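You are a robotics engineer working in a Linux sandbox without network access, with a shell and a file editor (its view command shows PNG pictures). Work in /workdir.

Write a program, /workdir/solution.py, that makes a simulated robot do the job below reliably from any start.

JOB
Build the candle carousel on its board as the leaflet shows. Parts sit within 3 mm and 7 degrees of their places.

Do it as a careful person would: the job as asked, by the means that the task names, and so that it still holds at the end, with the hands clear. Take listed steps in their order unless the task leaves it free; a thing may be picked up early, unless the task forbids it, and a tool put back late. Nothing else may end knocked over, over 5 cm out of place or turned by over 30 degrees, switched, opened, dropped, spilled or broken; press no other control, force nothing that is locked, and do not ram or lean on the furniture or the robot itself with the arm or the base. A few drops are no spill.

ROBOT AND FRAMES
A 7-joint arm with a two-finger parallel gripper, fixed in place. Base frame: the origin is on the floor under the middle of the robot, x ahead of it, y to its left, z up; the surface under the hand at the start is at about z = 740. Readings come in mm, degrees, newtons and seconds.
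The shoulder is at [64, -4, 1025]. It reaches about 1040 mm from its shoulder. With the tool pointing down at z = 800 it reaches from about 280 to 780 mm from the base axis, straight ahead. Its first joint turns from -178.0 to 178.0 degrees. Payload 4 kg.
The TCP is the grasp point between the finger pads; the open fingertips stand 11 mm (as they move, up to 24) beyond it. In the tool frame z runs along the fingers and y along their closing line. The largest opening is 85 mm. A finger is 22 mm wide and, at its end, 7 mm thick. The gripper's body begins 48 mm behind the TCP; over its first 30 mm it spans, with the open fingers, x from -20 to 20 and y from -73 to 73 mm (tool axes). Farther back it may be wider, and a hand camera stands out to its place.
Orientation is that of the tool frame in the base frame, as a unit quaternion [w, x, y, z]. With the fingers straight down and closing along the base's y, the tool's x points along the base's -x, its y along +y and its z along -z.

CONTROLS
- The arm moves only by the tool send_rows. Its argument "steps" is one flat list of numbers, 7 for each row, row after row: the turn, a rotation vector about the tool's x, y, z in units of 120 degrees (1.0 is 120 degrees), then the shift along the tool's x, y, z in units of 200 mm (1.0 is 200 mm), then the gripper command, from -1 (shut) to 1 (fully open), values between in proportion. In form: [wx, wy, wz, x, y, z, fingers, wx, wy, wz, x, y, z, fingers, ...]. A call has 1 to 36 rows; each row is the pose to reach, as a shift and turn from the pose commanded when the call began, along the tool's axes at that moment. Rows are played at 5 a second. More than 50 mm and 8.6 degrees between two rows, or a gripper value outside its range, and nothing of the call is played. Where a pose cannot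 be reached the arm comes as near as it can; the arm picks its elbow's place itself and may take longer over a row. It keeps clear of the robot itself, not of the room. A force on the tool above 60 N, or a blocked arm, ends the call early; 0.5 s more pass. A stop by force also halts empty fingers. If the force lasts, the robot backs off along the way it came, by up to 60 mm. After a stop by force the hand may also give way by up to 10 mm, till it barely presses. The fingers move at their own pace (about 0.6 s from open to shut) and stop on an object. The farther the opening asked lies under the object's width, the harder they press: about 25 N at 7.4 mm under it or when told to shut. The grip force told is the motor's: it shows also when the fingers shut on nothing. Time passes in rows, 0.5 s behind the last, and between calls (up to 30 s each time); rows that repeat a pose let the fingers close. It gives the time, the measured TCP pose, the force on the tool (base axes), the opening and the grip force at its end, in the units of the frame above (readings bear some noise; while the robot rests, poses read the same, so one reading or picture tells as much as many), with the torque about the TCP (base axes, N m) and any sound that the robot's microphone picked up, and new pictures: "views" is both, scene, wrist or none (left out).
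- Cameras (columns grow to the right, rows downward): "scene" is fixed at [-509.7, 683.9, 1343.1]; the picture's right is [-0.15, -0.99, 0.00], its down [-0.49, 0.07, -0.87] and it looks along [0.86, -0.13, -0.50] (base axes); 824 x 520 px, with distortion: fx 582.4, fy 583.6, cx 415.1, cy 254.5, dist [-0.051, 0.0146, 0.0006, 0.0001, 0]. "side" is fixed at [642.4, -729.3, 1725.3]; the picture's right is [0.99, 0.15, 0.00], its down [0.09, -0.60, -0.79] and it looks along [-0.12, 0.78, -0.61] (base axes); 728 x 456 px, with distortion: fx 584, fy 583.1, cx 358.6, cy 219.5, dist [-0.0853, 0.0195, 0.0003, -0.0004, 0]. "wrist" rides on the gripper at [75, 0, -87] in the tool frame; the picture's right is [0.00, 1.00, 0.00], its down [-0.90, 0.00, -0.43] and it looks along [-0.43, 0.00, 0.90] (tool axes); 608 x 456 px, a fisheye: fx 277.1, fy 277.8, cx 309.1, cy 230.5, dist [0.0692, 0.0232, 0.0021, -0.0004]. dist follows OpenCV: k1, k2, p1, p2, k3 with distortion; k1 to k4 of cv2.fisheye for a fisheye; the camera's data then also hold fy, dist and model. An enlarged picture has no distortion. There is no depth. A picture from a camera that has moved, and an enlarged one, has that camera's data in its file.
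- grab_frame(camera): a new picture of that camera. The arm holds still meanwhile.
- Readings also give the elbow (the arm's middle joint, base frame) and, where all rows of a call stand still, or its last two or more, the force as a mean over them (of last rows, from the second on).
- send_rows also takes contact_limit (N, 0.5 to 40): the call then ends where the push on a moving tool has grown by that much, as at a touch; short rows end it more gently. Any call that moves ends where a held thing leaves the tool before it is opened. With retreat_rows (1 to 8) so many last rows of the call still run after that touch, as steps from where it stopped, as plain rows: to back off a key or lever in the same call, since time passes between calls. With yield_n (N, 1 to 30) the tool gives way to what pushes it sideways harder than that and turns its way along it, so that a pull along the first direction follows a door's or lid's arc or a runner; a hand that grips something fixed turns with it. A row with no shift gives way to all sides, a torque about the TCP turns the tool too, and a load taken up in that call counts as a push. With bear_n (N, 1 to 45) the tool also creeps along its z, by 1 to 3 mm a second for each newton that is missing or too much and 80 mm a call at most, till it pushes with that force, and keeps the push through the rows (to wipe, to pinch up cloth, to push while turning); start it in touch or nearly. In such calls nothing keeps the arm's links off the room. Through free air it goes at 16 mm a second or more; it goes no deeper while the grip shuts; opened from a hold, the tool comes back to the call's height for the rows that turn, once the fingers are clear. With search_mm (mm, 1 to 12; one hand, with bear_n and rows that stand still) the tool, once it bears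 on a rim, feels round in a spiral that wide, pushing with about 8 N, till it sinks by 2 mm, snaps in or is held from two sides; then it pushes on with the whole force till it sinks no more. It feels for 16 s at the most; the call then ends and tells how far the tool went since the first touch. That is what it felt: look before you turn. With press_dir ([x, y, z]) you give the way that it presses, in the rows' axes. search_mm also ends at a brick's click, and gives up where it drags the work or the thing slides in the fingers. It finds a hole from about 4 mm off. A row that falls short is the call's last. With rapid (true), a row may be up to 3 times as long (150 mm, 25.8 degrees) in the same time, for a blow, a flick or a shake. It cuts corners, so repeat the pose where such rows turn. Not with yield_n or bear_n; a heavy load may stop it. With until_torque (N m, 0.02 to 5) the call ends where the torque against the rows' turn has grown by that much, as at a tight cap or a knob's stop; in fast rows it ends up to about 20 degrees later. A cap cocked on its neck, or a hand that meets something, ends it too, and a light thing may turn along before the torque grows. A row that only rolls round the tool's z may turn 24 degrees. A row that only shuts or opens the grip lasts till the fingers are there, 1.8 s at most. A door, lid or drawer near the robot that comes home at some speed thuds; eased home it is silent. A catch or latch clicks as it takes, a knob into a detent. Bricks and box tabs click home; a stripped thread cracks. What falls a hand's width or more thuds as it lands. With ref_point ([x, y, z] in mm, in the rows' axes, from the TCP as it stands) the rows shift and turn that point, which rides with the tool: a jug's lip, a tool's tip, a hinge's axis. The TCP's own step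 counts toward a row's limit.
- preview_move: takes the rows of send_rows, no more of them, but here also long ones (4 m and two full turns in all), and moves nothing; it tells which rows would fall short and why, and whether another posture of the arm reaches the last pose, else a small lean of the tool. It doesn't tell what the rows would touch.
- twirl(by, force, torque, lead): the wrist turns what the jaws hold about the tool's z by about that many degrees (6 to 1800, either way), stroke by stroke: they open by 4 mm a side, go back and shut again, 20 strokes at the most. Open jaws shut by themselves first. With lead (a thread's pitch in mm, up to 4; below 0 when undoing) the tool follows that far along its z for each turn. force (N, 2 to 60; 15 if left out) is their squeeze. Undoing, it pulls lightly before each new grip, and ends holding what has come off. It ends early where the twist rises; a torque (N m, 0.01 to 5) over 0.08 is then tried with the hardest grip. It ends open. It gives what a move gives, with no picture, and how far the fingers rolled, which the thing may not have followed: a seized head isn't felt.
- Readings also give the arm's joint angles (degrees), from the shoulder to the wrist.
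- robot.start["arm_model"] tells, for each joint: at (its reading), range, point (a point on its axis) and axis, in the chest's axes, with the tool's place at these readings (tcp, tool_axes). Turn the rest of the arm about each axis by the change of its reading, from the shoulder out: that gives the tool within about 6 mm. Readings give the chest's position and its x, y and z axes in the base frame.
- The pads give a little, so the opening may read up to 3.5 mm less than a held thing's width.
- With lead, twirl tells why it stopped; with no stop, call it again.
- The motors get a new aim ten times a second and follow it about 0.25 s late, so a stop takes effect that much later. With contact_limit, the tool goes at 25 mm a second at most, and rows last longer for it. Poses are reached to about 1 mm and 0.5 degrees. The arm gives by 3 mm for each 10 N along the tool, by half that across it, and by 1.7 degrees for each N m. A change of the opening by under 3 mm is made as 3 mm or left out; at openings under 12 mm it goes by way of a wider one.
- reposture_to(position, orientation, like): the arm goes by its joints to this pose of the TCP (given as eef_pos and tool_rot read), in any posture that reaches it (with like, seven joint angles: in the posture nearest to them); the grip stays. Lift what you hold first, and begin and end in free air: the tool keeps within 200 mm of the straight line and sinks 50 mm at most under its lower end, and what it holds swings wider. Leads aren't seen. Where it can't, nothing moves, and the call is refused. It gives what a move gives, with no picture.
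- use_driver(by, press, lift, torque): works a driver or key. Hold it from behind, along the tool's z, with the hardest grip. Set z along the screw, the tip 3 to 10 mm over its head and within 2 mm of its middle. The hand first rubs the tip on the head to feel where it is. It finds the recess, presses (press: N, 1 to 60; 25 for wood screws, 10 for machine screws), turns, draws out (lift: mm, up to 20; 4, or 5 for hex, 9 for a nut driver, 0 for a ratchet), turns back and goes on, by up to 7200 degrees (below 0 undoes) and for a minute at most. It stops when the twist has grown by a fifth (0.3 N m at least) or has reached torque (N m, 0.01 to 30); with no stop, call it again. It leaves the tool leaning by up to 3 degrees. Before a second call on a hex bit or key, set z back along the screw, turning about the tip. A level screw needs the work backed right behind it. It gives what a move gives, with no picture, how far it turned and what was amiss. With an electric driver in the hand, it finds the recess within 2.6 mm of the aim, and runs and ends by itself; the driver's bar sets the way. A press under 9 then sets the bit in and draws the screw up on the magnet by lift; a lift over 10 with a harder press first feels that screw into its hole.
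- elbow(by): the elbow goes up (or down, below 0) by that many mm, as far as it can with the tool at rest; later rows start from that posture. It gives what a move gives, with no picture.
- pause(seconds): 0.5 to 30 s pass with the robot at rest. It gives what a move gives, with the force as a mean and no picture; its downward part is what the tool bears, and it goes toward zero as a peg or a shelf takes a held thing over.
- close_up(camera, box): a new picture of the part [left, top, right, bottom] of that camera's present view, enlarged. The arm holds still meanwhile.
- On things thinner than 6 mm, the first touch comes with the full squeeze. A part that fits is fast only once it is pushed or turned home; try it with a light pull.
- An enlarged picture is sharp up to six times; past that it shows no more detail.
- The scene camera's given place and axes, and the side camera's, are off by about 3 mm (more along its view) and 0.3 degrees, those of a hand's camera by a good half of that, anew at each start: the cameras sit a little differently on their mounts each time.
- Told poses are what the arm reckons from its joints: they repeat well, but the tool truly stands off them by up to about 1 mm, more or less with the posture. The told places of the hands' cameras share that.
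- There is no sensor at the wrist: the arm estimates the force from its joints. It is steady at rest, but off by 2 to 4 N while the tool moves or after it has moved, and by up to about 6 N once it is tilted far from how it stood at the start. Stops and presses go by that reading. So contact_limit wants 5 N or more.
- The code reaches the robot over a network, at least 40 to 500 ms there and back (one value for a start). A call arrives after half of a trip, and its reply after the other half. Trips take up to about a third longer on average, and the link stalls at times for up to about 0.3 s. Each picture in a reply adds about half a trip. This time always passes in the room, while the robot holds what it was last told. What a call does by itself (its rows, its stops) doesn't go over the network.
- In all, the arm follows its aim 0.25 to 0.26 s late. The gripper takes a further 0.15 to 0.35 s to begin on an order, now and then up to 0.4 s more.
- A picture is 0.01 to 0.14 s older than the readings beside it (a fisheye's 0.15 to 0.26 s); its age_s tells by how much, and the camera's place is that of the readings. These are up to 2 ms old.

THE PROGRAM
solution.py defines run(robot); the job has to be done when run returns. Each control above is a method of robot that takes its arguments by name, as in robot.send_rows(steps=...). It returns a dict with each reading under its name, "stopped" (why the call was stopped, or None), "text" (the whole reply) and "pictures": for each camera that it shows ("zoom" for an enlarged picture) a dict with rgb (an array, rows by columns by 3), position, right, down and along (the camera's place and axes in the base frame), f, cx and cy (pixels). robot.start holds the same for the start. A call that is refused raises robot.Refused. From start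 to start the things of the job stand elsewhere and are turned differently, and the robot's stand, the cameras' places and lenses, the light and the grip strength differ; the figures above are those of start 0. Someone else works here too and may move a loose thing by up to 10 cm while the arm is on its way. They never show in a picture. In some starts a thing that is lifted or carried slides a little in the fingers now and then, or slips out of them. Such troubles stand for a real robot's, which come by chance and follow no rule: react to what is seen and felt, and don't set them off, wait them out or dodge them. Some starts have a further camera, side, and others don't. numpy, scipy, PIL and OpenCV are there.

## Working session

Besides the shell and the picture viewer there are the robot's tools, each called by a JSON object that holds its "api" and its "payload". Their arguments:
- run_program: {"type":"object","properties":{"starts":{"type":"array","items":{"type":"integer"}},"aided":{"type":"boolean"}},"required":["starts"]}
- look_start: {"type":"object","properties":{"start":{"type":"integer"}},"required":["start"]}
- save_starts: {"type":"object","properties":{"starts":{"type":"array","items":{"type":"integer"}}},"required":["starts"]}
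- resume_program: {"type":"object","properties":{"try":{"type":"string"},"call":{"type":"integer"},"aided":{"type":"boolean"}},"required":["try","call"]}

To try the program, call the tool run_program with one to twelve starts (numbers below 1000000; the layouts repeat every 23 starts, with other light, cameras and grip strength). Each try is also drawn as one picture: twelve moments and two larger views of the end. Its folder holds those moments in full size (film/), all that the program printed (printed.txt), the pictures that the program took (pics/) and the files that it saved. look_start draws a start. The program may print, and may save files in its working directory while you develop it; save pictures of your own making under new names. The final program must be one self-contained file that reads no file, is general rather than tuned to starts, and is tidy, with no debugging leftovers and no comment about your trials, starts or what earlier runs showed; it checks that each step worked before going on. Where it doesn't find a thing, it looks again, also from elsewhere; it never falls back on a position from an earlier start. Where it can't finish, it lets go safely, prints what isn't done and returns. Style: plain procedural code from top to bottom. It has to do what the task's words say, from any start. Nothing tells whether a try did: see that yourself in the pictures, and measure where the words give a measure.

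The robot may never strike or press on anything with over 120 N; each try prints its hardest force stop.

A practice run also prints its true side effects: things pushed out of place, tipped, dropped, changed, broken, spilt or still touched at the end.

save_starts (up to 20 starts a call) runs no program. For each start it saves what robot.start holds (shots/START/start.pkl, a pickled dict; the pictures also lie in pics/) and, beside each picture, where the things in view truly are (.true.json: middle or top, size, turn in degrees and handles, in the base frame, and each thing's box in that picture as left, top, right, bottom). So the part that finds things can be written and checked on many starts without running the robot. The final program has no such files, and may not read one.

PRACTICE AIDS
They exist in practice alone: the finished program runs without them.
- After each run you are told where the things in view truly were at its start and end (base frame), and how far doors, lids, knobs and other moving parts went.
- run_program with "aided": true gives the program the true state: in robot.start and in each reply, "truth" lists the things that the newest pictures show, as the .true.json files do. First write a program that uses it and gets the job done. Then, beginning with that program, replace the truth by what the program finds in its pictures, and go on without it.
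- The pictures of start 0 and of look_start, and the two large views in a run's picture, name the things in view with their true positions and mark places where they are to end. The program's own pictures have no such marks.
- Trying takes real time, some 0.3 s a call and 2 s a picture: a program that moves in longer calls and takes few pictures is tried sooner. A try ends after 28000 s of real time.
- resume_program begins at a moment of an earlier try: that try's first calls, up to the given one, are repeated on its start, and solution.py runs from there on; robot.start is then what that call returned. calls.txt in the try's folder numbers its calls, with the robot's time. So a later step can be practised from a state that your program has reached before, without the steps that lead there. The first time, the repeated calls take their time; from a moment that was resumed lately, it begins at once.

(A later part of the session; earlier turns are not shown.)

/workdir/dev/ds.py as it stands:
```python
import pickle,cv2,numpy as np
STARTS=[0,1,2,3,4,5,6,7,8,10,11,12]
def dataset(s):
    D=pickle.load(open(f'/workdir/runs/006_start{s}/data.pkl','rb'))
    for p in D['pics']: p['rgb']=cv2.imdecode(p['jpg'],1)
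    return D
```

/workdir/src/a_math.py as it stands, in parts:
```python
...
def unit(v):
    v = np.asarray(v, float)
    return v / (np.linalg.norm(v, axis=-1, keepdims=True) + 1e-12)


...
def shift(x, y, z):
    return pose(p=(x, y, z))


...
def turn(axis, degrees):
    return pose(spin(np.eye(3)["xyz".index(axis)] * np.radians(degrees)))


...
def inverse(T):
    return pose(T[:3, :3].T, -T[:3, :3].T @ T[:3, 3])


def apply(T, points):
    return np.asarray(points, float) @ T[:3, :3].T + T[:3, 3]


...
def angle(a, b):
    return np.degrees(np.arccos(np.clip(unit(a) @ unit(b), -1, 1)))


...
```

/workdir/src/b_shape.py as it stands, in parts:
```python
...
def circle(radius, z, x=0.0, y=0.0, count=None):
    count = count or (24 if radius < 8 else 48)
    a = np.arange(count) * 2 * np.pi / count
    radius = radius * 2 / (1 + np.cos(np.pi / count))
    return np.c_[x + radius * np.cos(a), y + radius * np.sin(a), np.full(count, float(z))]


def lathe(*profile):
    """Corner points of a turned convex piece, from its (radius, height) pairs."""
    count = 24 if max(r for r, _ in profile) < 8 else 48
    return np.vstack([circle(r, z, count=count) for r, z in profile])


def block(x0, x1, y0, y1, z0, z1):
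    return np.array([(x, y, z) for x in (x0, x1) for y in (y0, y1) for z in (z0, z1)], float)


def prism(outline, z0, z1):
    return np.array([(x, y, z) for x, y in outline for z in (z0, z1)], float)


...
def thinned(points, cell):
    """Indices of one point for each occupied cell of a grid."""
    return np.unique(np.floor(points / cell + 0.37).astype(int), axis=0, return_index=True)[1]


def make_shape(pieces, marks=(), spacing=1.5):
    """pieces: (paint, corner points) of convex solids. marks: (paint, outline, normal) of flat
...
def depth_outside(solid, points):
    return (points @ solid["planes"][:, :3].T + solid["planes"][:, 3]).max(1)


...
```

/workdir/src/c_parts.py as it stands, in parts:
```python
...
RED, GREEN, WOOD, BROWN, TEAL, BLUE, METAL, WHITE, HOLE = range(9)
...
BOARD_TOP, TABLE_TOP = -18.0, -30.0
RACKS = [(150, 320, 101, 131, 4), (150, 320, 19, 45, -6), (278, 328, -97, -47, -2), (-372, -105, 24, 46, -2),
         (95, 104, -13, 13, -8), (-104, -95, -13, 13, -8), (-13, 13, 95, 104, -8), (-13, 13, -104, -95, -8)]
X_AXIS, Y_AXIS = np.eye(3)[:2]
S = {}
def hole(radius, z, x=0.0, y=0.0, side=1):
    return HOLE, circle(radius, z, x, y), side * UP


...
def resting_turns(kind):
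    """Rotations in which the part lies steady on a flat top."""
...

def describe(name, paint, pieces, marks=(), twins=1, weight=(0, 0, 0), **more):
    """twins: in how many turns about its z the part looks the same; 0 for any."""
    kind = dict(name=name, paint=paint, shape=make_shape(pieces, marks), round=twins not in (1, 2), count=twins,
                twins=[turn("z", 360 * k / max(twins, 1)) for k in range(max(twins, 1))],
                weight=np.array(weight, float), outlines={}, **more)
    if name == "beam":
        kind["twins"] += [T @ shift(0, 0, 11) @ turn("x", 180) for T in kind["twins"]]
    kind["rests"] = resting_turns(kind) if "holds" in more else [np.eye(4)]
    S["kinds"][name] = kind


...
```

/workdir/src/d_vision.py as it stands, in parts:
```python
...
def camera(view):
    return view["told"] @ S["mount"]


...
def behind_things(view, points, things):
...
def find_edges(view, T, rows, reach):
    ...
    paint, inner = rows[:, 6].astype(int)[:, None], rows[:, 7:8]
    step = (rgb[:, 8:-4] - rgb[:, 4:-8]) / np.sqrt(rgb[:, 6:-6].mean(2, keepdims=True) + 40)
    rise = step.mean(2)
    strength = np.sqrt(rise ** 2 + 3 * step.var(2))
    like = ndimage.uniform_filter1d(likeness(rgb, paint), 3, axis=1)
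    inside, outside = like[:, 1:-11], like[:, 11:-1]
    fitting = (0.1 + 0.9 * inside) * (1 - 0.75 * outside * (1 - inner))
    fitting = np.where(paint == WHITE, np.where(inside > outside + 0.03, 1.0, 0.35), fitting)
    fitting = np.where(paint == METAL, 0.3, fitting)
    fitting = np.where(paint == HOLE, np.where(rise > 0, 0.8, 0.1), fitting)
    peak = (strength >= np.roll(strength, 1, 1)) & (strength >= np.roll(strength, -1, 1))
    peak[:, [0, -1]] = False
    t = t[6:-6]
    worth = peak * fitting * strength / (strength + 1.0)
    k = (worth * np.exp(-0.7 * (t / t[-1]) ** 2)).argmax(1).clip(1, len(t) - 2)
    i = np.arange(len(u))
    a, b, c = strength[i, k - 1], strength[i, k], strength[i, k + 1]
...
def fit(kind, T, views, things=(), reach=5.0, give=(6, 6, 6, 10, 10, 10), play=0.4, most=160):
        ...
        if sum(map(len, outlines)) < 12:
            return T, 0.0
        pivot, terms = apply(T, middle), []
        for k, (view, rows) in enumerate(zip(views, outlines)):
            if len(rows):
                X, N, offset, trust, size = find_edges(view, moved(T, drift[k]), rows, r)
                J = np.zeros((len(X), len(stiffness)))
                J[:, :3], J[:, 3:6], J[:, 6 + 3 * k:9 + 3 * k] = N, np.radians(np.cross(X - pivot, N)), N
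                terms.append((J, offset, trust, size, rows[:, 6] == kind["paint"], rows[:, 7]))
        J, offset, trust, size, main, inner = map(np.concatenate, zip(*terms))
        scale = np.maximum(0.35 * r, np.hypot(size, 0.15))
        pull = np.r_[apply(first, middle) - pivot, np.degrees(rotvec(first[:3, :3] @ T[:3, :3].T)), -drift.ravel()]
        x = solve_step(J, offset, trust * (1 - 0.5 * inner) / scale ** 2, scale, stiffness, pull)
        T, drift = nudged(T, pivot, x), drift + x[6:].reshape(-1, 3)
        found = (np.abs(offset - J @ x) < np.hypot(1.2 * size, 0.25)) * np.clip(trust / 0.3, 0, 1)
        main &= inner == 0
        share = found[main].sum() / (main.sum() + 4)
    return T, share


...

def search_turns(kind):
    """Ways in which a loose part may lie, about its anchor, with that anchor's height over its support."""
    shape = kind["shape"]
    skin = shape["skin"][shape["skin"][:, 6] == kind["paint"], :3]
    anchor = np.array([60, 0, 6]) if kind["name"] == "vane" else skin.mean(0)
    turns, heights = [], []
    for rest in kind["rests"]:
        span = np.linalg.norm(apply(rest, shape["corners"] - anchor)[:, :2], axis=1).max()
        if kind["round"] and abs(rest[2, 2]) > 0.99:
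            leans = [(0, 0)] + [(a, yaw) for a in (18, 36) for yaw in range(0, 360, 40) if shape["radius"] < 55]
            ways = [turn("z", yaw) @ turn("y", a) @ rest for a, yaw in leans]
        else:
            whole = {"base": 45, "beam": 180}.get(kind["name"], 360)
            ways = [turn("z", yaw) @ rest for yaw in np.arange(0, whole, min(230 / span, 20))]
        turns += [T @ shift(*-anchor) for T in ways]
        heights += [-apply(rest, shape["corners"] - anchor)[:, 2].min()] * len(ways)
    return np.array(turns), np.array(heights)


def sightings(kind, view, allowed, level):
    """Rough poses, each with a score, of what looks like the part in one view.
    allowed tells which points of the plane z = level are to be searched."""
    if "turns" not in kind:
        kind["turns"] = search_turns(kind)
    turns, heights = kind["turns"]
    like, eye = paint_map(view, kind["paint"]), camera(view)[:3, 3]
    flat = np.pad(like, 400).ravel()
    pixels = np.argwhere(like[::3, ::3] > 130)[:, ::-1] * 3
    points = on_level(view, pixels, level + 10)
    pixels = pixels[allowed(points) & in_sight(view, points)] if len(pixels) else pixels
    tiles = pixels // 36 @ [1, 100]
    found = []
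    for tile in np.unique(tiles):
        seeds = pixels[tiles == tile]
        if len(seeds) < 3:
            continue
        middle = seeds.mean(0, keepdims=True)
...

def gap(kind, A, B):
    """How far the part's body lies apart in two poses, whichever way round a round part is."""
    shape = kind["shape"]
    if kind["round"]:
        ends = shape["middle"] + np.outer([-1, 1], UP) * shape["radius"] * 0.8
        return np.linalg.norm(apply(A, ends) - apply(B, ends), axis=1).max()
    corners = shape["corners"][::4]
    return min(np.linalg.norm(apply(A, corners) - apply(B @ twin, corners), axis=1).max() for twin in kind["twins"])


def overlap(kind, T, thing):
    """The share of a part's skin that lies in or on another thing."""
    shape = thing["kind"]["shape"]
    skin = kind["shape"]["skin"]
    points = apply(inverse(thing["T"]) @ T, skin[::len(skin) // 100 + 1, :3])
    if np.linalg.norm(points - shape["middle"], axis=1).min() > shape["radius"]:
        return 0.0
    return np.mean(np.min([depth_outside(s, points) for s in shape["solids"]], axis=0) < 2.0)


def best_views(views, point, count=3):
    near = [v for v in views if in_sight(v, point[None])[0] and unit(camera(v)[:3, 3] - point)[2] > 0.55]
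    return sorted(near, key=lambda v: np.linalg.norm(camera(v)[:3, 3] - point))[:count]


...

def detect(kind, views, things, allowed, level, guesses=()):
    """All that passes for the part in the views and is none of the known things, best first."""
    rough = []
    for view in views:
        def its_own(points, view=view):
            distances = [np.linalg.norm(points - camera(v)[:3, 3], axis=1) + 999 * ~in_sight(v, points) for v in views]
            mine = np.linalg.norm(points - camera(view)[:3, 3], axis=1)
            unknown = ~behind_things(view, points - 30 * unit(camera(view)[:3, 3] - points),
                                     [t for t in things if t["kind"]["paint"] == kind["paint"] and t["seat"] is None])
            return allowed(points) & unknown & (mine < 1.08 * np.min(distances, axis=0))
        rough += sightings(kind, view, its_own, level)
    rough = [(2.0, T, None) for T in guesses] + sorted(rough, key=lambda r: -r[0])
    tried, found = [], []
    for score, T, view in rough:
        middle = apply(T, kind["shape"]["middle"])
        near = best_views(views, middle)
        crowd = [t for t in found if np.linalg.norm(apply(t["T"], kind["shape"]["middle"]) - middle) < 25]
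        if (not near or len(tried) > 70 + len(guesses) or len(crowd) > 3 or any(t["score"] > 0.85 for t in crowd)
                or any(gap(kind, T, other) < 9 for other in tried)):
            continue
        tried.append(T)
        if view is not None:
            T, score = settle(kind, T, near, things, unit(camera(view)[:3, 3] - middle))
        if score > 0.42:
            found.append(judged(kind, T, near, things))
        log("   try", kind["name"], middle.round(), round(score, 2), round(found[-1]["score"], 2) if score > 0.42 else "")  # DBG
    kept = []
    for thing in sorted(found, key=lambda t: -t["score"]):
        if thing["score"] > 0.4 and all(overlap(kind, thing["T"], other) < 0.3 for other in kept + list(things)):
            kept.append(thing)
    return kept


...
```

View /workdir/v/a.png

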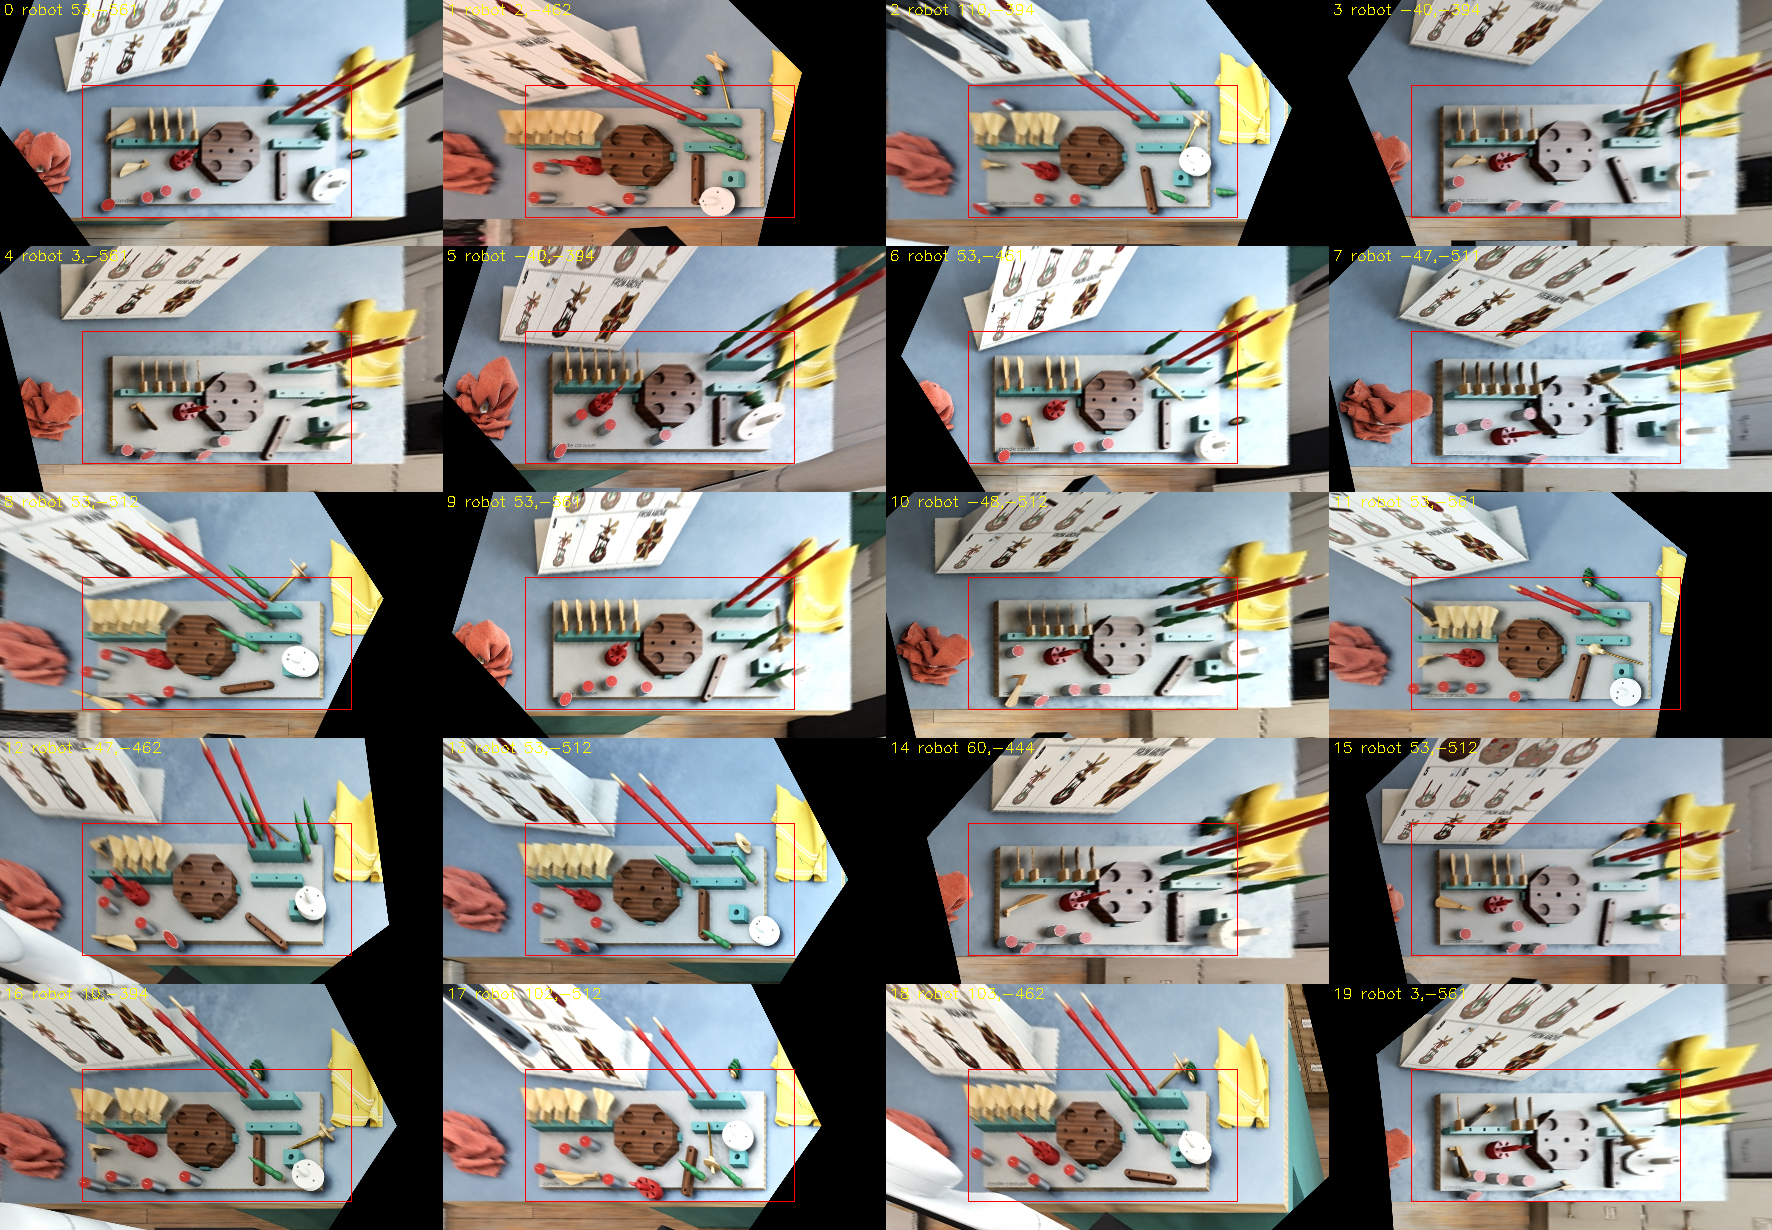

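```bash
cd /workdir && df -h . | tail -1
python - <<'E'
s=open('src/c_parts.py').read()
a=s.index('def describe(')
s=s[:a]+'''def patch(width, axis, x=(0, 0), y=(0, 0), z=(0, 0), cost=0.0):
    """A place to grip: the points where the pads touch, seen along the closing axis."""
    points = np.stack(np.meshgrid(*[np.linspace(a, b, int(b - a) + 1) for a, b in (x, y, z)]), -1)
    return dict(width=width, axis=axis, points=points.reshape(-1, 3), cost=cost)


def describe(name, paint, pieces, marks=(), twins=1, weight=(0, 0, 0), **more):
    """twins: in how many turns about its z the part looks the same; 0 for any."""
    kind = dict(name=name, paint=paint, shape=make_shape(pieces, marks), round=twins not in (1, 2), count=twins,
                twins=[turn("z", 360 * k / max(twins, 1)) for k in range(max(twins, 1))],
                weight=np.array(weight, float), outlines={}, turns={}, **more)
    cloud = kind["shape"]["cloud"]
    kind["cloud"] = cloud[thinned(cloud, 3.0)]
    if name == "beam":
        kind["twins"] += [T @ shift(0, 0, 11) @ turn("x", 180) for T in kind["twins"]]
    kind["rests"] = resting_turns(kind) if "holds" in more else [np.eye(4)]
    S["kinds"][name] = kind
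    return kind


def describe_kit():
    """Shapes of the parts. number: how many the kit has. sink: how deep a part goes into its seat.
    ups: which way is up in the part as it commonly lies. The base's origin is the middle of its top."""
    S["kinds"] = {}
    corner = 94.8 / np.cos(np.pi / 8)
    octagon = [(corner * np.cos(a), corner * np.sin(a)) for a in np.radians(22.5 + 45 * np.arange(8))]
    describe("base", BROWN, [(BROWN, prism(octagon, -18, 0))],
             [hole(8.35, -1), hole(5.2, -1, 66), hole(5.2, -1, -66)]
             + [(METAL, circle(19.6, -1, x, y), UP) for x in (-50, 50) for y in (-50, 50)], 2, ups=[UP])
    describe("racks", TEAL, [(TEAL, block(*r[:4], BOARD_TOP, r[4])) for r in RACKS])

    slot = np.array([(16, -2.55, 14.2), (26, -2.55, 14.2), (26, 2.55, 14.2), (16, 2.55, 14.2)])
    describe("hub", RED, [(RED, lathe((29.7, 0), (29.7, 16))), (RED, lathe((9, 16), (9, 35.5), (3.2, 39))),
                          (RED, lathe((3.2, 39), (5.7, 45), (0.8, 52)))],
             [(HOLE, apply(turn("z", a), slot), UP) for a in range(0, 360, 60)], 6, (0, 0, 10),
             holds=[patch(18, Y_AXIS, z=(19, 35.5)), patch(59.4, Y_AXIS, z=(1, 15), cost=1.5)],
             number=1, sink=26, ups=[UP])
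    describe("post", RED, [(WOOD, lathe((4.2, 0), (5, 1), (5, 13))), (RED, lathe((8.9, 13), (8.9, 21.5), (7.2, 25))),
                           (RED, lathe((7.2, 25), (7.9, 30), (7.9, 111), (7.2, 116))),
                           (RED, lathe((7.2, 116), (8.9, 119.5), (8.9, 128))),
                           (WOOD, lathe((4, 128), (4, 140.8), (3.2, 142)))], twins=0, weight=(0, 0, 70),
             holds=[patch(17.8, Y_AXIS, z=(119.5, 128)), patch(15.8, Y_AXIS, z=(80, 102), cost=0.3)],
             number=2, sink=13, ups=[X_AXIS])
    skin = describe("tealight", RED, [(METAL, lathe((18.85, 0), (18.85, TEA)))], [(RED, circle(18.3, TEA - 0.4), UP)],
                    0, (0, 0, 8), holds=[patch(37.7, Y_AXIS, z=(0, TEA))], number=4, sink=6, ups=[UP])["shape"]["skin"]
    skin[skin[:, 5] > 0.9, 6] = RED
    describe("tree", GREEN, [(WOOD, lathe((2.2, 0), (3, 0.8), (3, 8))), (WOOD, lathe((7, 8), (7, 16))),
                             (GREEN, lathe((13.35, 16), (13.35, 21.2), (7.5, 33.7))),
                             (GREEN, lathe((11.3, 33.7), (11.3, 39.3), (5.2, 51.4))),
                             (GREEN, lathe((8.8, 51.4), (8.8, 58.1), (0.7, 74)))], twins=0, weight=(0, 0, 34),
             holds=[patch(22.6, Y_AXIS, z=(33.7, 39.3)), patch(26.7, Y_AXIS, z=(16, 21.2), cost=0.3)],
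             number=3, sink=8, ups=[UP, X_AXIS])
    describe("turntable", WHITE, [(WOOD, lathe((7, 0), (8, 1), (8, 14.6))), (WHITE, lathe((45.7, 14.6), (45.7, 25))),
                                  (WHITE, lathe((10, 25), (10, 47)))],
             [hole(3.2, 24.1, *(turn("z", a)[:2, 0] * 30.8)) for a in (0, 120, 240)]
             + [hole(3.1, 45.2), (WHITE, circle(45.7, 25), UP)], 3, (0, 0, 20),
             holds=[patch(20, Y_AXIS, z=(28, 46)), patch(16, Y_AXIS, z=(1, 12), cost=1.5),
                    patch(10.4, UP, x=(30, 44), y=(-7, 7), z=(19.8, 19.8), cost=2.5)],
             number=1, sink=13, ups=[UP])
    outline = [(a * x, b * y) for a in (1, -1) for b in (1, -1) for x, y in ((81.7, 6), (75.7, 12))]
    describe("beam", BROWN, [(BROWN, prism(outline, 0, 11))],
             [hole(r, 5.5 + side * z, x, side=side) for side in (1, -1)
              for r, z, x in ((4.5, 4, 66), (4.5, 4, -66), (3.35, 4.5, 0))], 2, (0, 0, 5.5),
             holds=[patch(24, Y_AXIS, x=(x - 9, x + 9), z=(1, 10), cost=abs(x) / 40) for x in (0, -20, 20, -40, 40)]
             + [patch(11, UP, x=(-9, 9), y=(-11, 11), z=(5.5, 5.5), cost=1.5)], number=1, sink=14, ups=[UP])
    describe("spindle", WOOD, [(WOOD, lathe((1.25, 0), (2.75, 3), (2.75, 120))),
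                               (WOOD, lathe((5, 120), (7.5, 124), (7.5, 138))),
                               (WOOD, lathe((7.5, 138), (19, 144), (19, 148))),
                               (WOOD, lathe((4, 148), (4, 172.5), (3.1, 174)))], twins=0, weight=(0, 0, 95),
             holds=[patch(8, Y_AXIS, z=(153, 172)), patch(5.5, Y_AXIS, z=(90, 110), cost=0.5)],
             number=1, sink=114, ups=[X_AXIS])
    half = [(22, 5.55), (89.5, 19.8), (93, 19.3), (96.7, 16.4), (100.5, 8.1), (102.2, 0)]
    blade = apply(shift(0, 0, 5.9) @ turn("x", 30), prism(half + [(x, -y) for x, y in half[:-1]], -0.9, 0.9))
    peg = np.vstack([block(-4.5, 4.5, -2.3, 2.3, -13, 0), block(-3.8, 3.8, -1.6, 1.6, -14, -13)])
    describe("vane", WOOD, [(WOOD, block(-5, 28, -4.9, 4.9, 0, 12)), (WOOD, peg), (WOOD, blade)], weight=(38, 0, 5),
             holds=[patch(9.8, Y_AXIS, x=(-1, 17), z=(1, 11)), patch(12, UP, x=(10, 27), y=(-4, 4), z=(6, 6), cost=0.5)],
             number=6, sink=14, ups=[(0.1, -0.97, 0.2), (-0.13, -0.64, 0.76), (0, 0.52, 0.85)])
'''
s=s.replace("S = {}\n","TEA = 16.0\nS = {}\n")
open('src/c_parts.py','w').write(s)

s=open('src/d_vision.py').read()
s=s.replace('''terms.append((J, offset, trust, size, rows[:, 6] == kind["paint"], rows[:, 7]))
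        J, offset, trust, size, main, inner = map(np.concatenate, zip(*terms))''','''terms.append((J, offset, trust, size, rows[:, 6], rows[:, 7]))
        J, offset, trust, size, paint, inner = map(np.concatenate, zip(*terms))''')
s=s.replace('''        main &= inner == 0
        share = found[main].sum() / (main.sum() + 4)
''','''        counts = np.where(paint == METAL, 0.1, 1 - inner)
        share = found @ counts / (counts.sum() + 4)
''')
s=s.replace("fitting = np.where(paint == METAL, 0.3, fitting)","fitting = np.where(paint == METAL, 0.15, fitting)")
s=s.replace('''def search_turns(kind):
    """Ways in which a loose part may lie, about its anchor, with that anchor's height over its support."""''','''def search_turns(kind, any_way):
    """Ways in which a loose part commonly lies, or may lie at all, about a point in its paint,
    with that point's height over the support."""''')
s=s.replace('''    for rest in kind["rests"]:
        span''','''    for rest in kind["rests"]:
        if not any_way and min(angle(rest[2, :3], up) for up in kind["ups"]) > 15:
            continue
        span''')
s=s.replace("def sightings(kind, view, allowed, level):","def sightings(kind, view, allowed, level, any_way):")
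s=s.replace('''    if "turns" not in kind:
        kind["turns"] = search_turns(kind)
    turns, heights = kind["turns"]
''','''    if any_way not in kind["turns"]:
        kind["turns"][any_way] = search_turns(kind, any_way)
    turns, heights = kind["turns"][any_way]
''')
s=s.replace('''    pixels = np.argwhere(like[::3, ::3] > 130)[:, ::-1] * 3
''','''    spacing = 4 if kind["paint"] == WHITE else 3
    pixels = np.argwhere(like[::spacing, ::spacing] > 130)[:, ::-1] * spacing
''')
a=s.index('def overlap('); b=s.index('def best_views')
s=s[:a]+'''def doubles(thing, other, views):
    """Whether a part lies in another one, or shows in the very same place in all the views."""
    skin, shape = thing["kind"]["shape"]["skin"], other["kind"]["shape"]
    X = apply(thing["T"], skin[::len(skin) // 100 + 1, :3])
    points = apply(inverse(other["T"]), X)
    if np.linalg.norm(points - shape["middle"], axis=1).min() > shape["radius"] + 30:
        return False
    if np.mean(np.min([depth_outside(s, points) for s in shape["solids"]], axis=0) < 2.0) > 0.35:
        return True
    return thing["kind"]["paint"] == other["kind"]["paint"] and all(
        behind_things(v, X + 60 * unit(X - camera(v)[:3, 3]), [other]).mean() > 0.7 for v in views)


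'''+s[b:]
s=s.replace("def detect(kind, views, things, allowed, level, guesses=()):","def detect(kind, views, things, allowed, level, guesses=(), any_way=False):")
s=s.replace('''[t for t in things if t["kind"]["paint"] == kind["paint"] and t["seat"] is None])''','''[t for t in things if t["kind"]["paint"] == kind["paint"]])''')
s=s.replace("sightings(kind, view, its_own, level)","sightings(kind, view, its_own, level, any_way)")
s=s.replace('''        if thing["score"] > 0.4 and all(overlap(kind, thing["T"], other) < 0.3 for other in kept + list(things)):
''','''        near = best_views(views, middle_of(thing))
        if thing["score"] > 0.4 and not any(doubles(thing, other, near) for other in kept + list(things)):
''')
s=s.replace('''np.linalg.norm(apply(t["T"], kind["shape"]["middle"]) - middle) < 25''','''np.linalg.norm(middle_of(t) - middle) < 25''')
s=s.replace('''def gap(kind, A, B):''','''def middle_of(thing):
    return apply(thing["T"], thing["kind"]["shape"]["middle"])


def gap(kind, A, B):''')
open('src/d_vision.py','w').write(s)
E
(python dev/t_det.py 0 1 2 3 4 5 > /tmp/o1 &  python dev/t_det.py 6 7 8 10 11 12 > /tmp/o2; wait); cat /tmp/o1 /tmp/o2
```

```text
/dev/vda        252G  2.0G   80G   3% /
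0: hub[1s] 0.94; post[1s] 0.94 0.84; tealight[1s] 0.92 0.91 0.91 0.86(3); turntable[2s] 0.87; tree[2s] 0.93 0.85 0.85|0.52; beam[3s] 0.98; spindle[5s] 0.92|0.51; vane[7s] 0.98 0.97 0.97 0.96 0.95 0.94|0.50; 
1: hub[1s] 0.94; post[1s] 0.92 0.78; tealight[1s] 0.92 0.92(3) 0.88(3) 0.87(4); turntable[9s] 0.75|0.45; tree[3s] 0.92 0.87(12) 0.82(3)|0.45; beam[2s] 0.96; spindle[3s] 0.92(7); vane[5s] 0.95 0.95 0.95 0.94 0.94 0.89|0.51; 
2: hub[1s] 0.92; post[1s] 0.95 0.85; tealight[1s] 0.92 0.92 0.87 0.83(26); turntable[2s] 0.82; tree[2s] 0.97 0.95 0.88; beam[2s] 0.96; spindle[4s] 0.91|0.49; vane[5s] 0.98 0.97 0.96 0.96 0.95 0.95|0.45; 
3: hub[0s] 0.92; post[0s] 0.93 0.84; tealight[1s] 0.91 0.87 0.85 0.85; turntable[1s] 0.92(3); tree[2s] 0.96 0.75 0.70|0.50; beam[2s] 0.98; spindle[3s] 0.95|0.45; vane[5s] 0.97 0.97 0.96 0.96 0.95 0.94|0.50; 
4: hub[0s] 0.92; post[0s] 0.96 0.95; tealight[0s] 0.91 0.91(3) 0.87 0.86(3); turntable[1s] 0.88; tree[3s] 0.94 0.92 0.81|0.44; beam[2s] 0.98; spindle[4s] 0.90|0.63; vane[9s] 0.98 0.97 0.95 0.95 0.95 0.91|0.55; 
5: hub[1s] 0.91; post[1s] 0.95 0.84; tealight[1s] 0.92 0.92 0.92 0.87; turntable[2s] 0.85(3)|0.43; tree[2s] 0.94 0.91 0.86; beam[2s] 0.98; spindle[2s] 0.89; vane[5s] 0.97 0.96 0.95 0.94(3) 0.94(3) 0.92(3)|0.49; 
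6: hub[1s] 0.60(7); post[1s] 0.94 0.80; tealight[1s] 0.88(3) 0.87 0.87(3) 0.85(3); turntable[4s] 0.84|0.43; tree[1s] 0.95 0.92 0.86; beam[3s] 0.97; spindle[2s] 0.87; vane[7s] 0.98 0.98 0.97 0.96 0.95 0.93|0.48; 
7: hub[1s] 0.92; post[1s] 0.93 0.86; tealight[1s] 0.92 0.92 0.92 0.87; turntable[8s] 0.91|0.55; tree[1s] 0.96 0.94 0.94; beam[2s] 0.98; spindle[3s] 0.92|0.46; vane[4s] 0.95 0.95 0.92 0.89 0.87 0.87; 
8: hub[1s] 0.92(3); post[1s] 0.94 0.84; tealight[1s] 0.92(3) 0.92 0.92 0.91(3); turntable[3s] 0.85(3); tree[1s] 0.97 0.94 0.92; beam[3s] 0.99|0.52; spindle[2s] 0.93|0.63; vane[4s] 0.98(3) 0.98 0.98 0.96 0.95(3) 0.94(3)|0.45; 
10: hub[0s] 0.93; post[0s] 0.94 0.91; tealight[1s] 0.92 0.92 0.91 0.86; turntable[2s] 0.94; tree[4s] 0.97(3) 0.95 0.95|0.63; beam[2s] 0.99; spindle[4s] 0.90|0.58; vane[6s] 0.98 0.98 0.97 0.97 0.96 0.96|0.56; 
11: hub[0s] 0.91; post[1s] 0.94 0.86; tealight[1s] 0.89 0.88(3) 0.88(3) 0.87(3); turntable[4s] 0.84(3); tree[1s] 0.95(3) 0.93(9) 0.92(3); beam[2s] 0.99; spindle[6s] 0.95|0.52; vane[9s] 0.98 0.98 0.97 0.94(3) 0.94 0.85(3)|0.50; 
12: hub[1s] 0.91; post[1s] 0.93(3) 0.86; tealight[1s] 0.92 0.91 0.89(3) 0.86; turntable[2s] 0.85; tree[1s] 0.92 0.89 0.86; beam[2s] 0.92; spindle[4s] 0.74(3)|0.73; vane[6s] 0.97 0.96 0.95 0.91 0.91 0.87(12)|0.53; 
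```

```bash
cd /workdir; ls -la . src dev; wc -l src/*.py
```

```text
.:
total 64
drwxr-xr-x 10 agent agent 4096 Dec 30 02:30 .
drwxr-xr-x 22 root  root  4096 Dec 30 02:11 ..
drwxr-xr-x  2 agent agent 4096 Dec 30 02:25 __pycache__
drwxr-xr-x  2 agent agent 4096 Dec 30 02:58 dev
-rw-r--r--  1 agent agent 4842 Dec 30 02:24 lib0.py
-rw-r--r--  1 agent agent  559 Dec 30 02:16 ls_truth.py
-rw-r--r--  1 agent agent  519 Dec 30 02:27 mont.py
drwxr-xr-x  2 agent agent 4096 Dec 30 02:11 pics
drwxr-xr-x 22 agent agent 4096 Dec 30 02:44 runs
drwxr-xr-x 22 agent agent 4096 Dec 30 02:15 shots
-rw-r--r--  1 agent agent 3502 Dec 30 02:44 solution.py
drwxr-xr-x  2 agent agent 4096 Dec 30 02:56 src
drwxr-xr-x  3 agent agent 4096 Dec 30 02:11 start0
drwxr-xr-x  2 agent agent 4096 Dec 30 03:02 v

dev:
total 64
drwxr-xr-x  2 agent agent 4096 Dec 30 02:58 .
drwxr-xr-x 10 agent agent 4096 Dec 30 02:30 ..
-rw-r--r--  1 agent agent  256 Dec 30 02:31 C.npy
-rw-r--r--  1 agent agent  256 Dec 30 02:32 Tr.npy
-rw-r--r--  1 agent agent 4010 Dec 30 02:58 calib.pkl
-rw-r--r--  1 agent agent 2477 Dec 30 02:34 cap1.py
-rw-r--r--  1 agent agent 3502 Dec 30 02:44 cap2.py
-rw-r--r--  1 agent agent  222 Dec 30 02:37 ds.py
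-rw-r--r--  1 agent agent  990 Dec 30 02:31 f1.py
-rw-r--r--  1 agent agent 3341 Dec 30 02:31 f2.py
-rw-r--r--  1 agent agent 2971 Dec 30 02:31 f3.py
-rw-r--r--  1 agent agent 2099 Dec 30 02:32 f4.py
-rw-r--r--  1 agent agent 1358 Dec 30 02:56 lib.py
-rw-r--r--  1 agent agent 5961 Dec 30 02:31 shapefit.py
-rw-r--r--  1 agent agent 1465 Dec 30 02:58 t_det.py

src:
total 64
drwxr-xr-x  2 agent agent  4096 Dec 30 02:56 .
drwxr-xr-x 10 agent agent  4096 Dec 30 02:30 ..
-rw-r--r--  1 agent agent  2168 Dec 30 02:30 a_math.py
-rw-r--r--  1 agent agent  5992 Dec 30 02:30 b_shape.py
-rw-r--r--  1 agent agent  8346 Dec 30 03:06 c_parts.py
-rw-r--r--  1 agent agent 22706 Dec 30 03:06 d_vision.py
-rw-r--r--  1 agent agent  5016 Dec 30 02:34 e_arm.py
   83 src/a_math.py
  125 src/b_shape.py
  129 src/c_parts.py
  436 src/d_vision.py
  115 src/e_arm.py
  888 total
```

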